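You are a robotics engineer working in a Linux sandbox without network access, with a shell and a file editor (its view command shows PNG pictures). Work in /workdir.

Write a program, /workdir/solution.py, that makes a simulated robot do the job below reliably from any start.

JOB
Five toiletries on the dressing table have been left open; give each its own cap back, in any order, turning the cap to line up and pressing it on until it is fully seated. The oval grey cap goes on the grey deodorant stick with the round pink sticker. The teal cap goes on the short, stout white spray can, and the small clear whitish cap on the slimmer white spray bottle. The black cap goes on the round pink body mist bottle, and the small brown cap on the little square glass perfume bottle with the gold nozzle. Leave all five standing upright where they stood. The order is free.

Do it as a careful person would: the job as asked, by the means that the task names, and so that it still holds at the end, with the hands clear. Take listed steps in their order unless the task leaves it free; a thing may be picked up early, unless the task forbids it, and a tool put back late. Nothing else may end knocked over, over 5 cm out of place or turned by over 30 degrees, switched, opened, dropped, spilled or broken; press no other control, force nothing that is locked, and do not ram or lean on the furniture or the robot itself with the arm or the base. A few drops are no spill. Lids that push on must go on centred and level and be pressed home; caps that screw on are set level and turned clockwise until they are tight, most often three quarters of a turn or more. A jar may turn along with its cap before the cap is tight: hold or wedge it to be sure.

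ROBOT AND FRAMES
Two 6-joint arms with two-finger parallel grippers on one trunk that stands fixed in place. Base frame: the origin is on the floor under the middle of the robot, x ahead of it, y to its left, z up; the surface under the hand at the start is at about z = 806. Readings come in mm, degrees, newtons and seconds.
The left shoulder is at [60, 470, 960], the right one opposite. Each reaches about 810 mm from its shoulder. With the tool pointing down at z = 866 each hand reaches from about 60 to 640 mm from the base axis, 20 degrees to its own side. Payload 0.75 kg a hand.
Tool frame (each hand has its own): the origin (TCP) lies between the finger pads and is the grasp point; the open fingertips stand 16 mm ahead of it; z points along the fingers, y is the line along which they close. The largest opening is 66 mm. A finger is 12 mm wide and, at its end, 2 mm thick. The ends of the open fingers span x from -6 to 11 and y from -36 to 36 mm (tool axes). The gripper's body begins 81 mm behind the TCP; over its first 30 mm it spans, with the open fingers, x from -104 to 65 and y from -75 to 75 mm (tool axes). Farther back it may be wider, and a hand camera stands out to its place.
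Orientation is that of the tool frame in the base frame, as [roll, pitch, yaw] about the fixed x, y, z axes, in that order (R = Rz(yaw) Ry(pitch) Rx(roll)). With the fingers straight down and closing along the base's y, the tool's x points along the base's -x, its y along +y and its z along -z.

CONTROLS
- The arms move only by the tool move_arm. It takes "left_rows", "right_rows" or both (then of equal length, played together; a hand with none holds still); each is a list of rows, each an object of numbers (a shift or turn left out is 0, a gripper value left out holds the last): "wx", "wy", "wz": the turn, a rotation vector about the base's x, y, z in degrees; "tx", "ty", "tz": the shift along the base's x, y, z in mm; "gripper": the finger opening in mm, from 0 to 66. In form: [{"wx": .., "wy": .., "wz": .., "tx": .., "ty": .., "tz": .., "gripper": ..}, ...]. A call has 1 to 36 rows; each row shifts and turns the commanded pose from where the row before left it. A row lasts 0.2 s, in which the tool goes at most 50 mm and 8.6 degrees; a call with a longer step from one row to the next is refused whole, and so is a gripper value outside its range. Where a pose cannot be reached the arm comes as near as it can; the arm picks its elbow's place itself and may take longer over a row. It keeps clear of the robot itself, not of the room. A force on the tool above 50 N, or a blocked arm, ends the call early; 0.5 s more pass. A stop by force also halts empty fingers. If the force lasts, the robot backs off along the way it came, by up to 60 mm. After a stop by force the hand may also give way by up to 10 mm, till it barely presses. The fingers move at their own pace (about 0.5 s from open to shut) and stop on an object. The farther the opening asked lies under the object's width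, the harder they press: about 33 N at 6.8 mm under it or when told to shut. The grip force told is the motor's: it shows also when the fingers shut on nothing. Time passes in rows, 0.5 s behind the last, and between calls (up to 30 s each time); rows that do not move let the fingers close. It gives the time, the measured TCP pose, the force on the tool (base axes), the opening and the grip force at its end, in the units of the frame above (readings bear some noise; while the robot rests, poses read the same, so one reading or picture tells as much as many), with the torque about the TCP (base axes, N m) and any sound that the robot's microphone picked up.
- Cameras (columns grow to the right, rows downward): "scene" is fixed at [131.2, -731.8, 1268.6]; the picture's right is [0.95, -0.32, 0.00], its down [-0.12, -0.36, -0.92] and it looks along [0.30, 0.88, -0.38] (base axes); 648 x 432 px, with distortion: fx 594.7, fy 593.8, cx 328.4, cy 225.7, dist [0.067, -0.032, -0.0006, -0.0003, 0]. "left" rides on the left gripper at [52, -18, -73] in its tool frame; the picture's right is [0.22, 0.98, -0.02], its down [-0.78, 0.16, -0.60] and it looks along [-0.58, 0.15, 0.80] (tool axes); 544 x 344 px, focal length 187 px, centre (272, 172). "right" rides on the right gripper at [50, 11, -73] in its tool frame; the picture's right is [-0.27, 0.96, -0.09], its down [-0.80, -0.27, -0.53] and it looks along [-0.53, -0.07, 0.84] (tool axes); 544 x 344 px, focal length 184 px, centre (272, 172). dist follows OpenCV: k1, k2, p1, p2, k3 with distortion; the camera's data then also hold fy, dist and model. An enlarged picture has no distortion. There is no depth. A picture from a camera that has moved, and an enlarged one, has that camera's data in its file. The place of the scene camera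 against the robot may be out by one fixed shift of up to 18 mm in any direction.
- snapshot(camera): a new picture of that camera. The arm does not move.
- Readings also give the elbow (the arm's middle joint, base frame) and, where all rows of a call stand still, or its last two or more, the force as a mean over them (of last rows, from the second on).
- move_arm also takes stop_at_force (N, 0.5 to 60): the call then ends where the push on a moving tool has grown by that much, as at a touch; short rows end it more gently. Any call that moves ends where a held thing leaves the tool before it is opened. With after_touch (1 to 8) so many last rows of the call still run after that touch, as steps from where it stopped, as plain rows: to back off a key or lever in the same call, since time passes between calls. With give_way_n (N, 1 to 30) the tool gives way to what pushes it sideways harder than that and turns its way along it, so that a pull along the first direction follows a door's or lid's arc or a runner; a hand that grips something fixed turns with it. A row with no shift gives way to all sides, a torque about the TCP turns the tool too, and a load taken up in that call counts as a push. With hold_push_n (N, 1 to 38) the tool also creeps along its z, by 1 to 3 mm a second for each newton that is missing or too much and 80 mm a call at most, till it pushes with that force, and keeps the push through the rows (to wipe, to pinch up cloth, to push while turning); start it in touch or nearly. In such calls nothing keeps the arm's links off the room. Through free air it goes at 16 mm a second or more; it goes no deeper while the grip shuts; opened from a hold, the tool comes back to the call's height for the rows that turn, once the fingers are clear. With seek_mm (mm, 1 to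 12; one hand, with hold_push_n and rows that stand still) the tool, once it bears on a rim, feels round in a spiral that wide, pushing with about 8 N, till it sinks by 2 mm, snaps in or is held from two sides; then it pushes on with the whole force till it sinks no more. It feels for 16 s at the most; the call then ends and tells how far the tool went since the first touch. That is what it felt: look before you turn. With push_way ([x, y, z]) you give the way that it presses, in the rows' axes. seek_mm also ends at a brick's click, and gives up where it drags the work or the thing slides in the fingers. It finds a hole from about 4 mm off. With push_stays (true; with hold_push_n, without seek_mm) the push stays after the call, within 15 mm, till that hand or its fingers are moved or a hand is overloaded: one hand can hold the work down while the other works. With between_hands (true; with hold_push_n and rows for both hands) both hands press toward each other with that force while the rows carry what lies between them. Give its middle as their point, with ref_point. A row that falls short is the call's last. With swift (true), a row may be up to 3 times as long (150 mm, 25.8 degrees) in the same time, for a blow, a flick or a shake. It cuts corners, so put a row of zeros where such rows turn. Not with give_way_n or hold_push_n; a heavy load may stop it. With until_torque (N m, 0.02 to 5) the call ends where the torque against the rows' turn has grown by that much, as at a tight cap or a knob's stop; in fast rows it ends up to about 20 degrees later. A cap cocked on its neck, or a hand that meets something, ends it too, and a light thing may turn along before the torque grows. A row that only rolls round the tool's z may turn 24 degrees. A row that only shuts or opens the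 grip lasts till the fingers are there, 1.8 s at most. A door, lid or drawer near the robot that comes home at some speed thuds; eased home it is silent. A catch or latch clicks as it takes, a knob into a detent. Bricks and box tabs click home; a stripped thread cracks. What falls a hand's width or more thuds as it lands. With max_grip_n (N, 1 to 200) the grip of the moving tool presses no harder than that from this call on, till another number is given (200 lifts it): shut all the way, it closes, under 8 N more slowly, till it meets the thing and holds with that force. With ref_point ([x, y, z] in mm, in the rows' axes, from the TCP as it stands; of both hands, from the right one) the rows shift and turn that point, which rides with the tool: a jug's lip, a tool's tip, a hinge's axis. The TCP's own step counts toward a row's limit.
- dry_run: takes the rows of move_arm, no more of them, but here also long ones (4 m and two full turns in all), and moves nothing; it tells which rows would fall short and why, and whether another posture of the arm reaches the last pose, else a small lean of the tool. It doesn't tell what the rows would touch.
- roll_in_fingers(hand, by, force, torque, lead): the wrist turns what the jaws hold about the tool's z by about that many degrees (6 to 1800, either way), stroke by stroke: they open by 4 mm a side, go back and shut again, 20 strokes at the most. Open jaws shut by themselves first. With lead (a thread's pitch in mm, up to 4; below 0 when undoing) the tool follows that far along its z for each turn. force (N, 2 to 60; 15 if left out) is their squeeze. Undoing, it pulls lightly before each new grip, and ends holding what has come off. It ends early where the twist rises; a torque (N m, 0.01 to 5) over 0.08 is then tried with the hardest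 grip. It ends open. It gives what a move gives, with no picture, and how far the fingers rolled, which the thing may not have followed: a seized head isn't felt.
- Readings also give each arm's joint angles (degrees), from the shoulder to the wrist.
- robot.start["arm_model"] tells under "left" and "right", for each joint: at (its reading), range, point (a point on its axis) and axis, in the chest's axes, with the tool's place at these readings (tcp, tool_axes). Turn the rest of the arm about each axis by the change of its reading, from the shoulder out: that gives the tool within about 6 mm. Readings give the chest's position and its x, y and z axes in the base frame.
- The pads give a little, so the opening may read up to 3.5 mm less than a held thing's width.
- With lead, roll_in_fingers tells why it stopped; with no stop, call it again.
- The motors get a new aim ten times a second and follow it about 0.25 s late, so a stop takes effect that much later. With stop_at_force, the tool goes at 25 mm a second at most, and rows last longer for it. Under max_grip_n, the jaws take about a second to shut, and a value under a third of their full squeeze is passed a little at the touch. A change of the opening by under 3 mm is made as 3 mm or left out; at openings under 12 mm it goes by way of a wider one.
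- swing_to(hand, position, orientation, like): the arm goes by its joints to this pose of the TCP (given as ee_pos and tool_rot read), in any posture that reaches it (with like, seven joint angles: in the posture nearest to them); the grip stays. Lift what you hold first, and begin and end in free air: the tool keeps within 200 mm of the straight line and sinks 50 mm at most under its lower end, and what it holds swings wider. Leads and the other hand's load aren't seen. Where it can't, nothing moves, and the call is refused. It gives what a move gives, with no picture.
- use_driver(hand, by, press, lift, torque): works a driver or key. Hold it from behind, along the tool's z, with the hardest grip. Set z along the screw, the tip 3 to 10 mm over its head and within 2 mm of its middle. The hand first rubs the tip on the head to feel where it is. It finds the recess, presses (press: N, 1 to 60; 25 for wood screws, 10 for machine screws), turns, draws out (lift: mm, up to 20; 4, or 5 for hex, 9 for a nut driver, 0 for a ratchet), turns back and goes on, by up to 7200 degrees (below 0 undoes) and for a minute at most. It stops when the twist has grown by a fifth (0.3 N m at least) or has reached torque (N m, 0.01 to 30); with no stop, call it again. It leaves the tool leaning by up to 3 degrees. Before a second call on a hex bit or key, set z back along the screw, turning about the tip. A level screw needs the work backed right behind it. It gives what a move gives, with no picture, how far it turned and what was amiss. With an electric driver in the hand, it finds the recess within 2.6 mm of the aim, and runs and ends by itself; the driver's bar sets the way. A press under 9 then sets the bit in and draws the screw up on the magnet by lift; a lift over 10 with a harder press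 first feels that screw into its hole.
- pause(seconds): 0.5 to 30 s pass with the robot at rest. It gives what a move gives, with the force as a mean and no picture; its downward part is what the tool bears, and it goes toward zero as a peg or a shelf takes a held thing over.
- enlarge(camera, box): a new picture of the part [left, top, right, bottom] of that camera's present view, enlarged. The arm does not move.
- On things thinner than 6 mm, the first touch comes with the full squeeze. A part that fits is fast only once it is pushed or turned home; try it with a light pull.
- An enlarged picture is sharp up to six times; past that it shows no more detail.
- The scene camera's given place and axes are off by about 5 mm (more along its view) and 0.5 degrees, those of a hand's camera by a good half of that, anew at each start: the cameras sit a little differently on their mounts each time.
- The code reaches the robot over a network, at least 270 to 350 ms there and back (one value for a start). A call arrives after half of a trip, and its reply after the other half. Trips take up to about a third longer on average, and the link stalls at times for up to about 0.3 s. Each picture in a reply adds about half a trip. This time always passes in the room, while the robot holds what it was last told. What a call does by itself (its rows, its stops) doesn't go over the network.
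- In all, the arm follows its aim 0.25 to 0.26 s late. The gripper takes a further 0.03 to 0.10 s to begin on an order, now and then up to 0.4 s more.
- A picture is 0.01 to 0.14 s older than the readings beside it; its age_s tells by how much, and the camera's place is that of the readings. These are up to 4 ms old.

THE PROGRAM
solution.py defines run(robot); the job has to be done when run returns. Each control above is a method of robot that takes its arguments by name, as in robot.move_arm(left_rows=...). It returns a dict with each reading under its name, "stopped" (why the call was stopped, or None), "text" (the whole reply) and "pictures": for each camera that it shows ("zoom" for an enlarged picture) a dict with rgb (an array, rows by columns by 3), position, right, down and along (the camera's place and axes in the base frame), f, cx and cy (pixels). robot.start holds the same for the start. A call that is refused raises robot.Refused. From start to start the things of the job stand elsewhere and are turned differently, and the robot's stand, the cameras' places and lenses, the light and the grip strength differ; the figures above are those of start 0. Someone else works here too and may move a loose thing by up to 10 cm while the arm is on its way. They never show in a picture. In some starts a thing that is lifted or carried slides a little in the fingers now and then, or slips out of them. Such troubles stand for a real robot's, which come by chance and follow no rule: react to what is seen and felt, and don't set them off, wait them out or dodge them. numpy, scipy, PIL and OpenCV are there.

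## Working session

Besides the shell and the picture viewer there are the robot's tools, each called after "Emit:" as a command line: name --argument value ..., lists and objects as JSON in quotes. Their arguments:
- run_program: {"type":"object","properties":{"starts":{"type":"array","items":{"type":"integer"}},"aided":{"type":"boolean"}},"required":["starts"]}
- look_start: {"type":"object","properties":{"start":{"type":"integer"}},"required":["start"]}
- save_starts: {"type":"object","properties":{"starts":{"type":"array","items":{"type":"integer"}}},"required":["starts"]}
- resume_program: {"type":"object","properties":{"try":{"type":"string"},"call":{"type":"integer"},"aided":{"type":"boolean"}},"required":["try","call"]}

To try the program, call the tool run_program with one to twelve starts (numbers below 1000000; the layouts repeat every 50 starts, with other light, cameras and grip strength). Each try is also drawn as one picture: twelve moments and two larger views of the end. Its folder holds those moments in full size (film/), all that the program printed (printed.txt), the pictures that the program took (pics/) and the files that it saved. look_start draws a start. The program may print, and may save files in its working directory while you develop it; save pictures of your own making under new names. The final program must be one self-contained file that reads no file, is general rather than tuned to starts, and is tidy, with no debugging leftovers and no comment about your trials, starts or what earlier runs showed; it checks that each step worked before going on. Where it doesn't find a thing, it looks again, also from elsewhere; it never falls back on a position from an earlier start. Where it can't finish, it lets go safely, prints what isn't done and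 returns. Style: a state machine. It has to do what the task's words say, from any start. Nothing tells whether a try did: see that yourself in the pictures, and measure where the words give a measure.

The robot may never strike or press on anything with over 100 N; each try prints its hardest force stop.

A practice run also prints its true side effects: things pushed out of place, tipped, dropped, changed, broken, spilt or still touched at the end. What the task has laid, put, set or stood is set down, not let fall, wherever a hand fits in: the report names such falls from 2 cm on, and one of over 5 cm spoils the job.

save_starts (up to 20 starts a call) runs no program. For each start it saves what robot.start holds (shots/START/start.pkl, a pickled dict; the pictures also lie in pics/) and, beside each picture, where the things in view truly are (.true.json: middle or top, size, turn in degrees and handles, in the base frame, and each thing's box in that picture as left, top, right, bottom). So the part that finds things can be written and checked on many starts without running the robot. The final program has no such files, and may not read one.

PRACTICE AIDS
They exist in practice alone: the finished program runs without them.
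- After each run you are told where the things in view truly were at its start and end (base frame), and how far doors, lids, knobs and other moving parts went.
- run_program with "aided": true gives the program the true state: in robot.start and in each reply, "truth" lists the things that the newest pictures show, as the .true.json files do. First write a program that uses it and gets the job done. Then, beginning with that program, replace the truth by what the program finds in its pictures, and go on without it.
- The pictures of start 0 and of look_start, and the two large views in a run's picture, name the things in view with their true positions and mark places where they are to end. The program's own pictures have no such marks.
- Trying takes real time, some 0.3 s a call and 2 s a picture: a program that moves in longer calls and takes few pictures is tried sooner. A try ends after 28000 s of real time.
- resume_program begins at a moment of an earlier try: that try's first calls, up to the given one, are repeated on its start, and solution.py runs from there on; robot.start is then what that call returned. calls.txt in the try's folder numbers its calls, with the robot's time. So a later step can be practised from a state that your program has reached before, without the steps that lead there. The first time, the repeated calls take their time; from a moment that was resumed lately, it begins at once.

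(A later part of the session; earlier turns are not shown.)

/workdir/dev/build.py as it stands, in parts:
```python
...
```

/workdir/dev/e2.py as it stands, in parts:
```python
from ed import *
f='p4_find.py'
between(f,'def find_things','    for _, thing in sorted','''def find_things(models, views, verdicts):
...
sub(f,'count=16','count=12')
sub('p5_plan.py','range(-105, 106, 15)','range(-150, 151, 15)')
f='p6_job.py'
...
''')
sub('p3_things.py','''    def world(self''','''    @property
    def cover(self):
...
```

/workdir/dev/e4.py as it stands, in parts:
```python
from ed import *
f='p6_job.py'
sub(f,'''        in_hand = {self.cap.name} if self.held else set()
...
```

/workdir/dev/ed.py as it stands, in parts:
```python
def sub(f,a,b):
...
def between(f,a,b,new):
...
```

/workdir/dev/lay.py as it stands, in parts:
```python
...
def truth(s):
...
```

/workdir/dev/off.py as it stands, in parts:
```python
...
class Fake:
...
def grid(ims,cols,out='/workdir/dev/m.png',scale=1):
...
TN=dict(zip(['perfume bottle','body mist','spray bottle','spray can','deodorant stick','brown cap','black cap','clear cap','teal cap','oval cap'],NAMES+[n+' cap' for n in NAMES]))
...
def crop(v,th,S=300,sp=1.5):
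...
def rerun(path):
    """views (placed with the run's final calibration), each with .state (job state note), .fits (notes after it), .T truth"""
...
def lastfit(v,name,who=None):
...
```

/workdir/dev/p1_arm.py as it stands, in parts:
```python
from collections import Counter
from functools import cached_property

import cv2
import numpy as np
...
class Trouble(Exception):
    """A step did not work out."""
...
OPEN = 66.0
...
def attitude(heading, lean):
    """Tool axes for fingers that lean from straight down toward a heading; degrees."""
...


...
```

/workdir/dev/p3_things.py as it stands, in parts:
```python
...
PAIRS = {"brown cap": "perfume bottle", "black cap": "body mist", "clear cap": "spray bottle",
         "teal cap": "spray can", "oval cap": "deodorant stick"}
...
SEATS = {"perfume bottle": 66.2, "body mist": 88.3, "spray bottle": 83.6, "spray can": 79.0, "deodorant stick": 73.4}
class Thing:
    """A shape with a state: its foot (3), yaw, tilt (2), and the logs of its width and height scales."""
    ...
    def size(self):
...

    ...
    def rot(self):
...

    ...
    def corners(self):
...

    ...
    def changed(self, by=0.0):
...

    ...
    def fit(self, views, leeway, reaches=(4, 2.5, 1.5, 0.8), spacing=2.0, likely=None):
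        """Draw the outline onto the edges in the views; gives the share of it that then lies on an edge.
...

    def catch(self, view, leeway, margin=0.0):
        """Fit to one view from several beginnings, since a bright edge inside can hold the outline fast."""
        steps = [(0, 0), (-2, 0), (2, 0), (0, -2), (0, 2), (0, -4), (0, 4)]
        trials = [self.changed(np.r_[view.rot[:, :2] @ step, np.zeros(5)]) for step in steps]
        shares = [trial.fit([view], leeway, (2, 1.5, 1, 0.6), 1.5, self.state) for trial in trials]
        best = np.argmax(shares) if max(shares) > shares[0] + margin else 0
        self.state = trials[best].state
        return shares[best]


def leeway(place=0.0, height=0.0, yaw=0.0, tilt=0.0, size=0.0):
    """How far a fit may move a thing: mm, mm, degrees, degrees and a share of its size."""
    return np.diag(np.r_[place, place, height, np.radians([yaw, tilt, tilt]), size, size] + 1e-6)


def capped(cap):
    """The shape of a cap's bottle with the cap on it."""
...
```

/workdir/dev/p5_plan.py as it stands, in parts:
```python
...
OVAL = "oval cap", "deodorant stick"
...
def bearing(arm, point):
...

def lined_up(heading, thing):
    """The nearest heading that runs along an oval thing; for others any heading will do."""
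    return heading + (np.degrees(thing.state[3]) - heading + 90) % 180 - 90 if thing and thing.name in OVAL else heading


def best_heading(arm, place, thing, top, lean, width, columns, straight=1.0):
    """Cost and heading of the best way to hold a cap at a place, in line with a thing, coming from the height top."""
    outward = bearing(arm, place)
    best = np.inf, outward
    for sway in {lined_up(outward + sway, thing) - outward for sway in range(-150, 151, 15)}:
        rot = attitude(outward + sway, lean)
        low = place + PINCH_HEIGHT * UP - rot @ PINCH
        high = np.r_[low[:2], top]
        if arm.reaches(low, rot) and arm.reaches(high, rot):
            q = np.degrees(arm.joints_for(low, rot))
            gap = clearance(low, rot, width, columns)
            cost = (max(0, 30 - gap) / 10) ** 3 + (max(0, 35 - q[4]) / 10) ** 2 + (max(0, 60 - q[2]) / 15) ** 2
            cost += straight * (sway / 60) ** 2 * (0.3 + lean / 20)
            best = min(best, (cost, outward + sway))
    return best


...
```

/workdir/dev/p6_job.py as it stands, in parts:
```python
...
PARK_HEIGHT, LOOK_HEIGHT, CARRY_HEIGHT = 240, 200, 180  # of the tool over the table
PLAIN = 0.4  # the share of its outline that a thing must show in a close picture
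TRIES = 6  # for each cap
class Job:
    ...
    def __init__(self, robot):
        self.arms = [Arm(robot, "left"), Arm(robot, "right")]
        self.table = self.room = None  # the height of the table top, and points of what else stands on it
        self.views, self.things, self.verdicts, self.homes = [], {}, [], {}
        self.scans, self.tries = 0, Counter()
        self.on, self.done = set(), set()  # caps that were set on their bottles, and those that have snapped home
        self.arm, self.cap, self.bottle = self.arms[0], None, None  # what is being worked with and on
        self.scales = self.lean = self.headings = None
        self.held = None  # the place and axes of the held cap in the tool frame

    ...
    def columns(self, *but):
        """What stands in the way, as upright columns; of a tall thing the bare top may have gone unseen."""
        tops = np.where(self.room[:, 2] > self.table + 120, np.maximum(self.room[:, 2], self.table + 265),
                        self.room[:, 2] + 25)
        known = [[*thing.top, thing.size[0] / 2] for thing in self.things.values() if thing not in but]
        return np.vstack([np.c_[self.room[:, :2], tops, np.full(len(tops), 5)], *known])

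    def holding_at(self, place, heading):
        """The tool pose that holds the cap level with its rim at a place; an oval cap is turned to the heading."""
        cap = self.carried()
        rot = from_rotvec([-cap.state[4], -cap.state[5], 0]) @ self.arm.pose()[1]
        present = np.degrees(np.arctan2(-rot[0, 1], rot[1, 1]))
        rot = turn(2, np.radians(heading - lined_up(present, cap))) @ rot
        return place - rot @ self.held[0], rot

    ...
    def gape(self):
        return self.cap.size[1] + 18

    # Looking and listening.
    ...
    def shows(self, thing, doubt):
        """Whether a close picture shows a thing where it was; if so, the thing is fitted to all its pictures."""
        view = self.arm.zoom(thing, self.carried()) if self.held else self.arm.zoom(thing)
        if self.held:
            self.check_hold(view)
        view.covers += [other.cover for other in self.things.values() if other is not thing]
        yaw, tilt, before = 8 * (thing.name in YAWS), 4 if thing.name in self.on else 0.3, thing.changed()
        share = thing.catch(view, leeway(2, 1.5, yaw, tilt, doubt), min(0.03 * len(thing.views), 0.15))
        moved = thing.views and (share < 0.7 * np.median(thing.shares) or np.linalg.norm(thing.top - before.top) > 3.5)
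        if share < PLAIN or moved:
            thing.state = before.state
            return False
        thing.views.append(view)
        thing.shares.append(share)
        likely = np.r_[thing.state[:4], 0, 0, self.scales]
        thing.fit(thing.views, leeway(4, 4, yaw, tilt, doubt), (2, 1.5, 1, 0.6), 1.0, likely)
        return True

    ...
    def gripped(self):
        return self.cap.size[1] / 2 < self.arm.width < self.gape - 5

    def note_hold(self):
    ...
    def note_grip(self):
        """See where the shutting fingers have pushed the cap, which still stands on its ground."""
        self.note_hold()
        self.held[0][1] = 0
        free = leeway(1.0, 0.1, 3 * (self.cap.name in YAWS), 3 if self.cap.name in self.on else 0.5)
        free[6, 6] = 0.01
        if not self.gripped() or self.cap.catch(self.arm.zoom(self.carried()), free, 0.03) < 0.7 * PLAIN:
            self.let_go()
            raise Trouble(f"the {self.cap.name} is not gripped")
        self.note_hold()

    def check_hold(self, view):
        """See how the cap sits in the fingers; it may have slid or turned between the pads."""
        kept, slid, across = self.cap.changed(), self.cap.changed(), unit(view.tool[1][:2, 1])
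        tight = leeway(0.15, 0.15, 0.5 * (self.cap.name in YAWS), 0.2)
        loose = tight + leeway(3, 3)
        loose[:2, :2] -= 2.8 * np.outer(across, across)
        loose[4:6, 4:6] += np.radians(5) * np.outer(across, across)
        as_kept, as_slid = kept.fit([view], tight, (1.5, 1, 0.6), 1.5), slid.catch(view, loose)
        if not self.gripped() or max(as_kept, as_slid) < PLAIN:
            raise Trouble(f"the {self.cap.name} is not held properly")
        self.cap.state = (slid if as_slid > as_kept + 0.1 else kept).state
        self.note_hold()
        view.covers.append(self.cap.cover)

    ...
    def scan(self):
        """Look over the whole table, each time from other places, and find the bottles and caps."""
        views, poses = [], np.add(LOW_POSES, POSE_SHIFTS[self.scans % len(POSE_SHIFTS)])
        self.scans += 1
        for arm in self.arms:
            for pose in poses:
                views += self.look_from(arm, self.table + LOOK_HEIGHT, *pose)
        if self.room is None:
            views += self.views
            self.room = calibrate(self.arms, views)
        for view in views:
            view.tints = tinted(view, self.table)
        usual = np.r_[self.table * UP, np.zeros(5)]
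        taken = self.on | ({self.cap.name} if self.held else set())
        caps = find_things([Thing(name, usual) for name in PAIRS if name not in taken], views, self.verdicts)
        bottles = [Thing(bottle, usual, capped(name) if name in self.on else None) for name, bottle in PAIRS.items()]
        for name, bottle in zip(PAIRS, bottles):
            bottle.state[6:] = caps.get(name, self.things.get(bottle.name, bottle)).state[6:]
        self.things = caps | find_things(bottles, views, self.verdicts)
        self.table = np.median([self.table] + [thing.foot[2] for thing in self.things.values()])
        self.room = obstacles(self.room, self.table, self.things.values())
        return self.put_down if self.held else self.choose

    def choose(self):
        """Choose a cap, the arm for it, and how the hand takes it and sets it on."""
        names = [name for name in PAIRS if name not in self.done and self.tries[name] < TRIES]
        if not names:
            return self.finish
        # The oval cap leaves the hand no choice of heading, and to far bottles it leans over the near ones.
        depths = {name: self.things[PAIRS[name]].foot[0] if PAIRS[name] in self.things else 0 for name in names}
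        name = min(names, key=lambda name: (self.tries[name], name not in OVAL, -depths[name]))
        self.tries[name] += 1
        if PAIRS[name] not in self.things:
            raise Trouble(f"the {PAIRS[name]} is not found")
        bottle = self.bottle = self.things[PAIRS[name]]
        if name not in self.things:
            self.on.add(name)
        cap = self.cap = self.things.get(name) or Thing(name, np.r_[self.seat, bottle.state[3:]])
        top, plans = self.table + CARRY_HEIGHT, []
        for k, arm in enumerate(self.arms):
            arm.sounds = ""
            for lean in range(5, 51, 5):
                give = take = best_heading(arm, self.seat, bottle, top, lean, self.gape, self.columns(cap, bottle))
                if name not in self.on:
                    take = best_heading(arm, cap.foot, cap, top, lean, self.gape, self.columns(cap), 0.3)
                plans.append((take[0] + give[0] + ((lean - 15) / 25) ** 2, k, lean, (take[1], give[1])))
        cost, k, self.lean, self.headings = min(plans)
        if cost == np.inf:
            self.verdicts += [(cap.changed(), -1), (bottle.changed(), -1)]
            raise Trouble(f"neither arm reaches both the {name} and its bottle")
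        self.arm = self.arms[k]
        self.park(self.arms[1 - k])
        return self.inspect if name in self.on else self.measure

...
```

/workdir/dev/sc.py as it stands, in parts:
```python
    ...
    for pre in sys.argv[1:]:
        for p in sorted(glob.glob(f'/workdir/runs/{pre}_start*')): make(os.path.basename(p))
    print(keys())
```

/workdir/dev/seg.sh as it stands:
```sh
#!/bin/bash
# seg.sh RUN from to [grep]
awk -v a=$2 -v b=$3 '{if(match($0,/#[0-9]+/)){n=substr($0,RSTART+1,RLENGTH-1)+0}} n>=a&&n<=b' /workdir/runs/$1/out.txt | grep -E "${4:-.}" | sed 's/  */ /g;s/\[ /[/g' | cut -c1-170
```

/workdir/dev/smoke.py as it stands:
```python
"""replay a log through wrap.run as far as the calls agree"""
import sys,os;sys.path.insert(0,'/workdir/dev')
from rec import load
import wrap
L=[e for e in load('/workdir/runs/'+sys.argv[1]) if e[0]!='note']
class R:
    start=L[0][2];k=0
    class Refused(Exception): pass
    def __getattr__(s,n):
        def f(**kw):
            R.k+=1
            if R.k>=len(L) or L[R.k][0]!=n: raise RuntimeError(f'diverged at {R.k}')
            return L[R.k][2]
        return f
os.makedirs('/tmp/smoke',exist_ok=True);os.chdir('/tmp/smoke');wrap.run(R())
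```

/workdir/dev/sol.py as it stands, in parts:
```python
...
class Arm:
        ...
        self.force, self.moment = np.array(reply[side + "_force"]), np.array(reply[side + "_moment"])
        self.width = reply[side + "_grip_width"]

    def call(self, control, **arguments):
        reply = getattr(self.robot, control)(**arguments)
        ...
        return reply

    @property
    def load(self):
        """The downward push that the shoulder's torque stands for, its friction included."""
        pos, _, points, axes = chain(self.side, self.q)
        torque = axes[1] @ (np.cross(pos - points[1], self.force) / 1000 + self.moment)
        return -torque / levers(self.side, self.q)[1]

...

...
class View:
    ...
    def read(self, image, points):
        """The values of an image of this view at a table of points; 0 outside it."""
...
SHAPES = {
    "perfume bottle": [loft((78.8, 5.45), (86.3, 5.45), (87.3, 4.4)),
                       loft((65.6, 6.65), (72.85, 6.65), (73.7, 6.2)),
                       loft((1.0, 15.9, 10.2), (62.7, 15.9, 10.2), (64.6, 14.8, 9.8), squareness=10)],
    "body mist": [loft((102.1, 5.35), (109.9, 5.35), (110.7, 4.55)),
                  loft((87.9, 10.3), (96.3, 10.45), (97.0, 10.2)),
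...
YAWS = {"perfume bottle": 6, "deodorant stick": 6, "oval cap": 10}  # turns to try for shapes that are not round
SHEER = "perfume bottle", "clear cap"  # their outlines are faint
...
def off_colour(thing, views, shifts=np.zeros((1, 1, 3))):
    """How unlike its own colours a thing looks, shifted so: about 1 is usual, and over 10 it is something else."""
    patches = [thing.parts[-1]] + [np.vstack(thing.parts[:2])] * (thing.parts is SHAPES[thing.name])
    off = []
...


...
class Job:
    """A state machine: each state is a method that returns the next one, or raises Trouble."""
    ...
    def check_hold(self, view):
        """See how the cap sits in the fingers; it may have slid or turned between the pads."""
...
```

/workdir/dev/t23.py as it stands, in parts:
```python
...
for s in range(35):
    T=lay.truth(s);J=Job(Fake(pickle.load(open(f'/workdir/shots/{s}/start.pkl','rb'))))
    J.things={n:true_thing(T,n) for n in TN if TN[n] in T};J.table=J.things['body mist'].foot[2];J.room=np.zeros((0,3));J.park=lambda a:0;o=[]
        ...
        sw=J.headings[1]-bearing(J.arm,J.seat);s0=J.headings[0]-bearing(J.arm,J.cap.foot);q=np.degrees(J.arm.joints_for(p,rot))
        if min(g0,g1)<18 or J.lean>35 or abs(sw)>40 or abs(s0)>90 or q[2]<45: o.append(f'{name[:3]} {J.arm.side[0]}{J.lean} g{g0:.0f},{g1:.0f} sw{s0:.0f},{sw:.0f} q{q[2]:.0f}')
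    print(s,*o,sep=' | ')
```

View /workdir/dev/m.png

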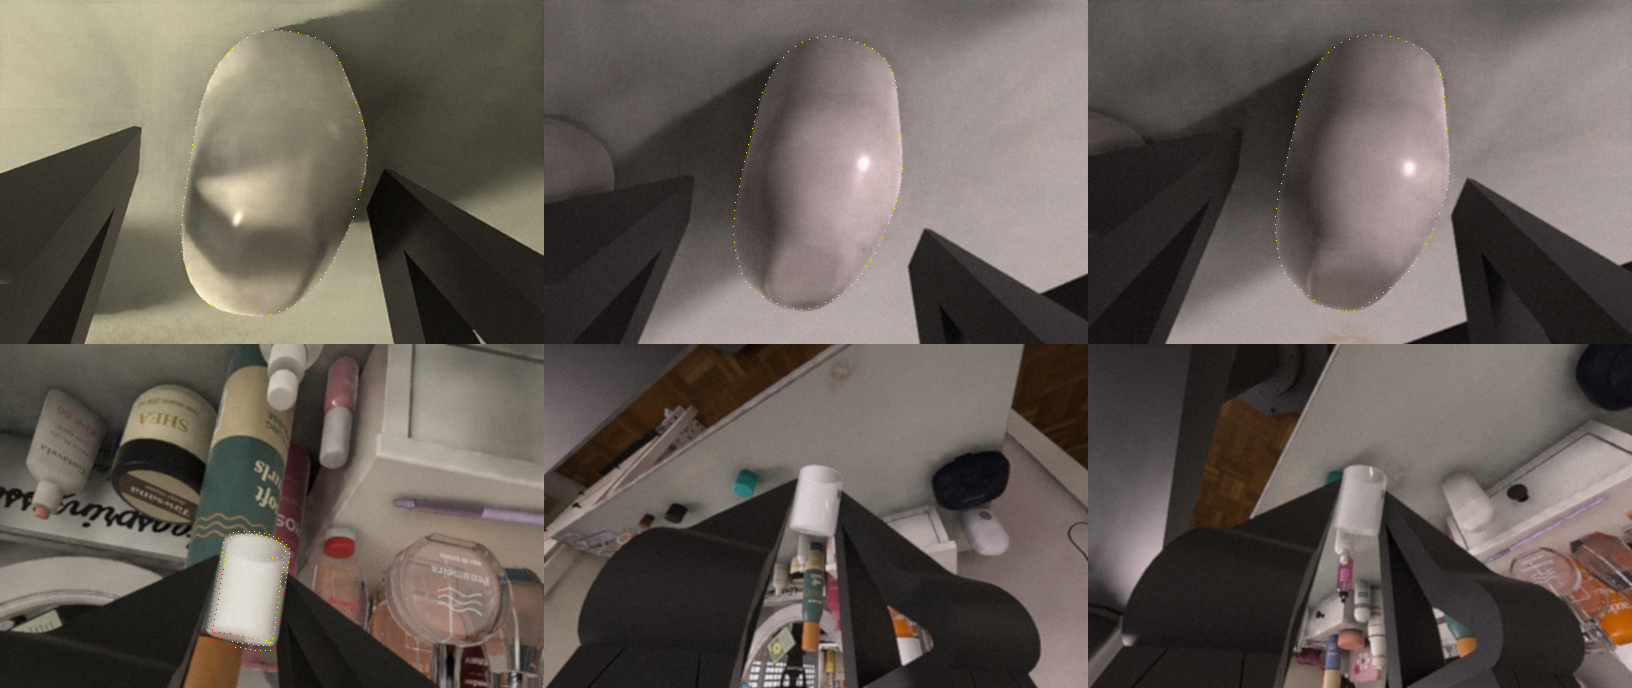

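```bash
cd /workdir/dev; cat > show2.py <<'E'
"""show2.py run:call:name ... : crop with the last fit of that thing up to this call"""
from off import *
C={};ims=[]
for a in sys.argv[1:]:
    p,n,name=a.split(':');V=C.get(p) or C.setdefault(p,rerun(p));W=[v for v in V if v.i<=int(n)];name=[k for k in TN if k.replace(' ','_').startswith(name)][0]
    th=[t for t in (lastfit(v,name) for v in W) if t][-1];ims.append(crop(W[-1],th,330))
grid(ims,min(5,len(ims)))
E
python3 show2.py 023_start15:143:spray_b 023_start15:145:spray_b 023_start15:147:spray_b 023_start15:165:spray_b 023_start12:329:teal; ./seg.sh 023_start15 679 712 "spray bottle|CARRY|LINE" | cut -c1-110; ./seg.sh 023_start12 324 332 | cut -c1-130;  ./seg.sh 023_start21 176 196 | cut -c1-110
```

```text
 #681 catch spot spray bottle 0.79 d[0.26 0.73 -0.06] [0. -0.]
 #681 spot spray bottle n1 0.74 d[-0.9 1.26 0.06] ang[-0. 0.05 -0.04] sc[-5.83 -9.22]
 #683 catch spot spray bottle 0.73 d[-1.38 -1.34 -0.61] [0. -0.]
 #683 spot spray bottle n2 0.73 d[2.53 -0.74 -2.13] ang[-0. 0.03 -0.01] sc[-4.49 -8.01]
 #685 catch spot spray bottle 0.82 d[1.32 0.73 0.59] [0. -0.]
 #685 spot spray bottle n3 0.77 d[-1.05 -0.53 1.51] ang[-0. 0.03 -0.02] sc[-4.7 -10.02]
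#701 CARRY cpu178 clear cap left 40 [-13.71 -8.3 ] [-70.62 26.3 92.51 47.03 47.58 -84.85] [16.75 -0.11 20.08] 
#702 LINE_UP cpu178 clear cap left 40 [-13.71 -8.3 ] [-46.1 29.27 86.4 40.17 37.68 -64.15] [16.75 -0.11 20.08]
 #704 catch spot spray bottle 0.83 d[-0.17 -0.01 -0.25] [0. -0.]
 #704 spot spray bottle n4 0.79 d[-0.48 -0.02 0.7 ] ang[-0. 0.04 0.06] sc[-5.27 -10.4 ]
 #706 catch spot spray bottle 0.87 d[-0.05 0.02 -0.02] [0. 0.]
 #706 spot spray bottle n5 0.80 d[0.01 0.02 0.03] ang[-0. 0.04 0.06] sc[-5.26 -10.42]
 #324 catch spot teal cap 0.86 d[0.22 0.17 -0.26] [-0. 0.]
 #324 spot teal cap n7 0.86 d[-0.09 -0.09 0.07] ang[0. -0.07 0.05] sc[-8.44 -10.4 ]
 #326 catch note_grip teal cap 0.86 d[-0.01 -0.59 0.01] [-0. 0.]
#327 CARRY cpu69 teal cap left 10 [-48.92 -29.71] [-46.7 17.75 94.7 -4.89 56.89 -0.57] [5.28 -0.4 25.17] 30.1
 #329 check_hold teal cap n1 0.24 d[-0. 0.01 -0.01] ang[18.74 0.08 0.24] sc[-8.29 -10.4 ]
 #329 catch check_hold teal cap 0.30 d[-0.22 0.22 -1.98] [0. 1.]
Trouble: the teal cap is not held properly.
#329 RECOVER cpu69 teal cap left 10 [-48.92 -29.71] [-28.19 12.5 101.05 -4.69 55.8 -0.7 ] [5.28 -0.4 25.17] 30.1
#331 SCAN cpu69 teal cap left 10 [-48.92 -29.71] [-11.37 -24.8 127.92 -4.67 74.63 -1.23] [5.28 -0.4 25.17] 30.1
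 #176 nudge e[-0.42 0.08 7.14] L5.0
 #177 nudge e[-1.05 0.58 2.36] L2.2
 #178 nudge e[-0.6 0.1 2.55] L3.3
 #179 nudge e[-0.51 0.19 1.35] L4.6
 #180 nudge e[-0.76 0.43 -0.55] L2.7
 #181 check_hold teal cap n1 0.79 d[-0.04 0. -0.04] ang[48.03 0.09 0.4 ] sc[-9.07 -8.39]
 #181 catch check_hold teal cap 0.80 d[-0.11 0.03 -0.07] [0. 0.]
 #181 catch spot spray can 0.87 d[-0.2 0.04 -0.27] [-0. 0.]
 #181 spot spray can n7 0.83 d[0.1 -0.02 0.22] ang[0. -0.08 0.22] sc[-8.64 -8.48]
#181 SET_ON cpu64 teal cap left 25 [-90.19 -41.32] [-40.38 51.21 53.01 -2.01 50.71 1.38] [11.73 -0.12 23.14] 3
 #182 nudge e[-0.82 1.69 18.93] L0.1
 #183 nudge e[-0.65 1.38 16.73] L-0.7
 #184 nudge e[-0.68 1.47 14.33] L-1.3
 #185 nudge e[-0.52 1. 11.84] L-2.0
 #186 nudge e[0.19 0.72 9.25] L-3.9
 #187 nudge e[0.29 0.57 7.55] L-1.0
 #188 nudge e[0.56 0.26 5.25] L-1.5
 #189 nudge e[1.33 -0.46 4.74] L2.4
 #190 nudge e[1.77 -0.95 4.23] L3.6
 #191 TRUTH dry shampoo can [549.0, 46.0, 763.0]->[553.0, 44.0, 764.0] tilt 5
 #191 nudge e[1.75 -0.75 2.43] L4.7
 #192 TRUTH dry shampoo can [553.0, 44.0, 764.0]->[550.0, 45.0, 763.0] tilt 0
 #192 nudge e[1.44 -0.21 0.23] L5.4
 #193 release moved [-0. 0.1 -0. ]
 RESTED teal cap 1.2 off [1.44 -0.21] width 49.3
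 #195 catch set_on teal cap 0.88 d[1.29 -0.21 0.68] [-0. 0.]
#195 PRESS cpu65 teal cap left 25 [-90.19 -41.32] [-40.14 51.48 50. -2.17 53.65 1.61] 49.3
```

View /workdir/dev/m.png

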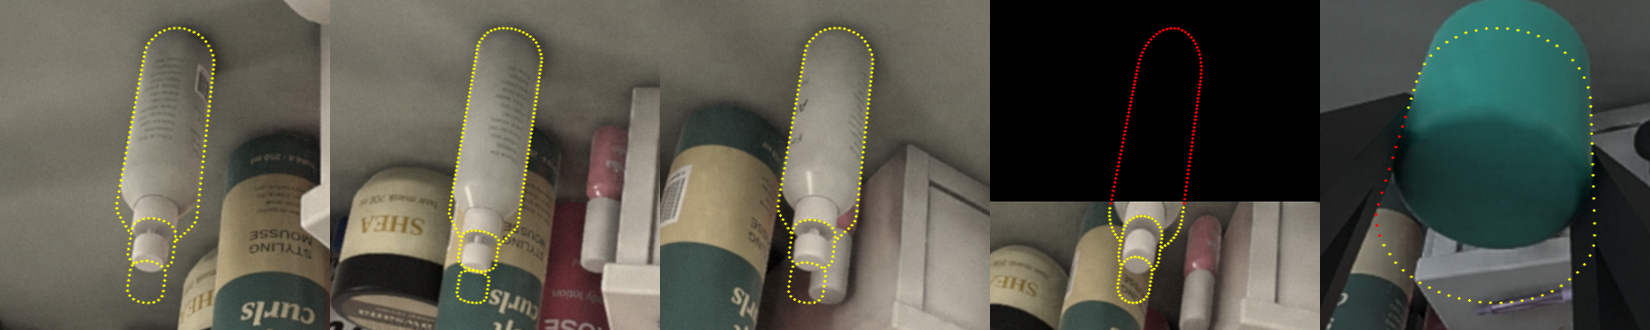

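```bash
cd /workdir/dev; cat > mv.py <<'E'
"""things that truly moved by >12 mm, other than caps by the hand"""
from off import *
for pre in sys.argv[1:]:
  for p in sorted(glob.glob(f'/workdir/runs/{pre}_start*')):
    if not os.path.exists(p+'/log.pkl'): continue
    L=load(p);T={};n=-1;held=None;o=[]
    for name,kw,r in L:
        if name=='note':
            if 'errors' in kw: held=kw['cap']
            continue
        n+=1
        if 'thud' in str(r.get('heard')): o.append(f'#{n} thud')
        for t in r.get('truth',[]):
            a=T.get(t['name']);T[t['name']]=t
            if a and 'centre' in t and 'plug' not in t['name'] and 'pad' not in t['name'] and not(held and TN[held]==t['name']) and np.abs(np.subtract(a['centre'],t['centre'])).max()>12: o.append(f"#{n} {t['name']} {a['centre']}->{t['centre']}")
    if o: print(p[-11:],o[:3])
E
python3 mv.py 009 017 019 021 022 023
```

```text
019_start20 ['#120 thud']
```

```bash
cd /workdir/dev; cat > e5.py <<'E'
from ed import *
f='p5_plan.py'
between(f,'def lined_up','        rot = attitude(outward + sway','''def lined_up(heading, thing):
    """The nearest heading that runs along or across an oval thing; for others any heading will do."""
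    return heading + (np.degrees(thing.state[3]) - heading + 45) % 90 - 45 if thing.name in OVAL else heading


def best_heading(arm, place, line, top, lean, width, columns, straight=1.0):
    """Cost and heading of the best way to hold a cap at a place, coming from the height top.

    With a line (degrees), the heading has to run along it.
    """
    outward = bearing(arm, place)
    best = np.inf, outward
    for sway in range(-150, 151, 15) if line is None else (line - outward) % 180 - np.array([0, 180]):
''')
f='p3_things.py'
between(f,'    def catch(','def leeway','''    def fit_best(self, trials, shares, margin=0.0):
        """Take on the state of the best of some fits; the first is kept unless another beats it by the margin."""
        best = np.argmax(shares) if max(shares) > shares[0] + margin else 0
        self.state = trials[best].state
        return shares[best]

    def catch(self, view, leeway, margin=0.0):
        """Fit to one view from several beginnings, since a bright edge inside can hold the outline fast."""
        steps = [(0, 0), (-2, 0), (2, 0), (0, -2), (0, 2), (0, -4), (0, 4)]
        trials = [self.changed(np.r_[view.rot[:, :2] @ step, np.zeros(5)]) for step in steps]
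        shares = [trial.fit([view], leeway, (2, 1.5, 1, 0.6), 1.5, self.state) for trial in trials]
        return self.fit_best(trials, shares, margin)

    def size_up(self, views, leeway):
        """Fit to views from several heights, since the sides of a bottle fit at any of them."""
        trials = [self.changed(np.r_[np.zeros(7), step] / 100) for step in (0, -3, 3, -6, 6, -9, 9, -12, 12)]
        return self.fit_best(trials, [trial.fit(views, leeway) for trial in trials], 0.03)


'''.replace('fit_best','adopt_best'))
f='p6_job.py'
sub(f,'''        known = [[*thing.top, thing.size[0] / 2] for thing in self.things.values() if thing not in but]
''','''        known = [np.insert(thing.corners[::4], 3, 2, axis=1) for thing in self.things.values() if thing not in but]
''')
sub(f,'''        self.scales = self.lean = self.headings = None
''','''        self.scales = None  # the likely scales of that cap and bottle
        self.lean = self.headings = self.girth = None  # how the cap is held, and its size between the fingers
''')
sub(f,"        return self.cap.size[1] + 18\n","        return min(self.girth + PLAYROOM, OPEN)\n".replace('PLAYROOM','SPARE'))
sub(f,"return self.cap.size[1] / 2 < self.arm.width < self.gape - 5","return self.girth / 2 < self.arm.width < self.gape - 5")
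sub(f,"PLAIN = 0.4 ","SPARE = 17  # by how much the fingers open wider than a cap\nPLAIN = 0.4 ")
sub(f,'''        share = thing.catch(view, leeway(2, 1.5, yaw''','''        if not thing.views and thing.name in SEATS:
            thing.size_up([view], leeway(2, 1, yaw, tilt, 0.02))
            self.scales = thing.state[6:].copy()
        share = thing.catch(view, leeway(2, 1.5, yaw''')
between(f,'        as_kept, as_slid =','        self.note_hold()\n        view.covers','''        trials, shares = [kept, slid], [kept.fit([view], tight, (1.5, 1, 0.6), 1.5), slid.catch(view, loose)]
        share = self.cap.adopt_best(trials, shares, 0.1)
        if share < 1.5 * PLAIN:
            trials = [kept.changed(np.r_[along * across[1], -along * across[0], -down, np.zeros(5)])
                      for along in (-8, -4, 0, 4, 8) for down in (0, 3, 6, 9, 12)]
            shares = [trial.fit([view], loose, (2, 1.5, 1, 0.6), 1.5) for trial in trials]
            share = self.cap.adopt_best([self.cap] + trials, [share] + shares, 0.1)
        if not self.gripped() or share < PLAIN:
            raise Trouble(f"the {self.cap.name} is not held properly")
''')
between(f,'        bottles = [Thing(bottle, usual','        self.things = caps |','''        plain = {name: cap.state[6:] for name, cap in caps.items() if name not in SHEER}
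        common = np.median([thing.state[6:] for thing in self.things.values()] or list(plain.values()) or 0)
        bottles = [Thing(bottle, usual, capped(name) if name in self.on else None) for name, bottle in PAIRS.items()]
        for name, bottle in zip(PAIRS, bottles):
            bottle.state[6:] = plain.get(name, common)
''')
between(f,'        top, plans = self.table + CARRY_HEIGHT, []\n        for k, arm','        if cost == np.inf','''        cost, k, self.lean, self.girth, self.headings = min(self.plans())
''')
sub(f,'''        self.arm = self.arms[k]
''','''        self.arm = self.arms[k]
''')
sub(f,'''        self.tries[name] += 1
''','''        self.tries[name] += 1
        for arm in self.arms:
            arm.sounds = ""
''')
sub(f,'''    def holding_at(''','''    def plans(self):
        """The ways to take the cap and set it on: cost, arm, lean, girth, and the headings at the cap and the bottle."""
        cap, bottle, top = self.cap, self.bottle, self.table + CARRY_HEIGHT
        holds = [(cap.size[1], (None, None))]
        if cap.name in OVAL:
            yaws = np.degrees([cap.state[3], bottle.state[3]])
            holds = [(cap.size[1], yaws), (cap.size[0], yaws + 90)]
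        at_cap, at_bottle = self.columns(cap), self.columns(cap, bottle)
        for (k, arm), lean, (girth, lines) in product(enumerate(self.arms), range(5, 51, 5), holds):
            gape = min(girth + SPARE, OPEN)
            give = take = best_heading(arm, self.seat, lines[1], top, lean, gape, at_bottle)
            if cap.name not in self.on:
                take = best_heading(arm, cap.foot, lines[0], top, lean, gape, at_cap, 0.3)
            awkward = ((lean - 15) / 25) ** 2 + ENDWISE * (girth > cap.size[1])
            yield take[0] + give[0] + awkward, k, lean, girth, (take[1], give[1])

    def holding_at(''')
sub(f,"PLAIN = 0.4 ","ENDWISE = 3  # the cost of holding the oval cap by its ends\nPLAIN = 0.4 ")
sub('p1_arm.py','from functools import cached_property\n','from functools import cached_property\nfrom itertools import product\n')
E
python3 e5.py; python3 build.py
python3 - <<'E'
import re
s=open('/workdir/dev/t23.py').read()
s=s.replace("T=lay.truth(s);","T=lay.truth(s);R=sorted(glob.glob(f'/workdir/runs/0[12][1239]_start{s}'))\n    if R:\n        T={}\n        for n,kw,r in load(R[-1]):\n            for t in (r or {}).get('truth',[]): T.setdefault(t['name'],t)\n    if not all(n in T for n in TN.values()): continue\n    ").replace("{J.lean} g","{J.lean} w{J.girth:.0f} g").replace("if min(g0,g1)<18","if J.girth>41 or min(g0,g1)<18").replace("{name[:3]}","{J.cap.name[:3]}")
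open('/workdir/dev/t23.py','w').write(s)
E
time python3 t23.py
```

```text
long 892
0
1 | ova l5 w27 g50,31 sw-78,67 q55 | bro r5 w19 g26,99 sw-135,0 q111
2 | ova l5 w29 g30,154 sw-36,-54 q86 | tea r40 w34 g30,62 sw-30,0 q52
3
5 | ova l10 w29 g45,69 sw-13,-55 q50
6 | ova l5 w27 g32,44 sw-30,57 q81
7 | ova l5 w28 g55,37 sw-22,44 q78 | cle l5 w23 g16,67 sw150,0 q88
8
9
10 | ova l15 w48 g25,54 sw41,-6 q112
11 | ova l5 w30 g37,196 sw-57,84 q98 | tea l45 w36 g36,117 sw45,0 q56
12 | ova l5 w43 g33,48 sw59,-31 q76
13 | ova l5 w48 g44,42 sw13,-45 q75 | bro r15 w21 g21,132 sw-150,0 q118
14
15 | ova l5 w27 g69,84 sw-24,-56 q87
16 | ova l20 w49 g25,110 sw66,-53 q130 | bro r5 w22 g28,156 sw-105,0 q116
17
18 | ova l20 w52 g22,131 sw101,10 q120
19
20 | ova l5 w30 g23,52 sw-53,41 q106 | tea l5 w35 g17,42 sw-45,0 q106
21
22 | ova l15 w51 g27,65 sw67,37 q124
25 | cle r45 w24 g27,28 sw-45,0 q54
29
32 | ova l15 w28 g57,68 sw-17,76 q46 | tea l40 w36 g41,17 sw45,-15 q52
34
real	0m59.344s
user	0m58.571s
sys	0m0.749s
```

```bash
cd /workdir/dev; sed -n 892p sol.py; cat > e6.py <<'E'
from ed import *
sub('p3_things.py','''    @property
    def foot(self):''','''    @property
    def is_open(self):
        return self.name in SEATS and self.parts is SHAPES[self.name]

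    @property
    def foot(self):''')
sub('p4_find.py',"* (thing.parts is SHAPES[thing.name])","* thing.is_open")
sub('p6_job.py',"if not thing.views and thing.name in SEATS:","if thing.is_open and not thing.views:")
sub('p6_job.py',"girth, and the headings at the cap and the bottle.","girth, and the headings at both places.")
E
python3 e6.py; python3 build.py; cat > t24.py <<'E'
from off import *
rng=np.random.default_rng(0);R={}
for p in sorted(glob.glob('/workdir/runs/023_start*')):
    V=rerun(p)
    for v in V:
        for f in v.fits:
            if f.get('n')==1 and f['fit']=='spot' and f['name'] in SEATS:
                n=f['name'];final=[t for t in (lastfit(w,n,'spot') for w in V) if t][-1]
                v.covers=[Thing(k,s).cover for k,s in v.st['things'].items() if k!=n]
                for d in (-0.09,-0.04,0,0.05,0.1):
                    th=Thing(n,v.st['things'][n]);th.state[7]=final.state[7]+d;th.size_up([v],leeway(2,1,8*(n in YAWS),0.3,0.02));R.setdefault(n,[]).append((th.state[7]-final.state[7])*100)
for n,r in R.items(): r=np.array(r).reshape(-1,5);print(n,r.min(0).round(1),r.max(0).round(1))
# hold
V=rerun('023_start12');v=[v for v in V if v.i==329][0];L=load('/workdir/runs/023_start12');J=Job(Fake(L[0][2]));J.arm=v.arm;v.arm.q=v.q;v.arm.width=30;J.girth=32
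J.cap=lastfit(v,'teal cap','check_hold');b=J.cap.state.copy();J.check_hold(v);print(J.cap.state-b);grid([crop(v,J.cap)],1)
E
python3 t24.py
```

```text
        """The ways to take the cap and set it on: cost, arm, lean, girth, and the headings at the cap and the bottle."""
deodorant stick [-1.6 -2.9 -1.2 -1.9 -1.5] [0.4 0.  0.4 0.8 0.6]
spray bottle [-2.  -2.3 -0.7 -2.3 -1.1] [0.4 0.5 0.6 1.4 2. ]
body mist [-0.7 -2.1 -0.5 -2.1 -0.3] [ 0.7 -0.1  0.7  1.8  1. ]
spray can [-0.9 -1.5 -0.9 -0.9 -0.7] [ 0.9 -0.1  0.5  1.2  1.1]
perfume bottle [-0.8 -1.4 -0.2 -0.2 -0.4] [1.2 1.1 1.1 1.1 1.5]
[  0.02   0.22 -13.37  -0.     0.01   0.01  -0.    -0.  ]
```

View /workdir/dev/m.png

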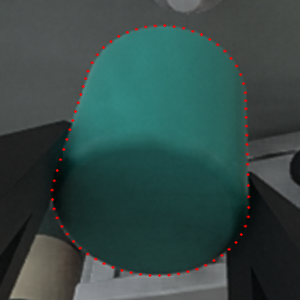

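```bash
cd /workdir/dev; cat > ../solution.py <<'E'
import sys; sys.path.insert(0,'/workdir/dev')
import wrap,sol
def run(robot):
    if int(robot.start['left_ee_pos'][0]*10)%2: sol.ENDWISE=-3
    wrap.run(robot,cheat=False)
E
python3 smoke.py 023_start6;  grep -v "^ *File\|^    " /tmp/smoke/out.txt | cut -c1-130 | tail -4
```

```text
CRASH
done 4 
   #410 nudge e[ 1.32 -0.47 41.04] L-8.0
Traceback (most recent call last):
RuntimeError: diverged at 411
```

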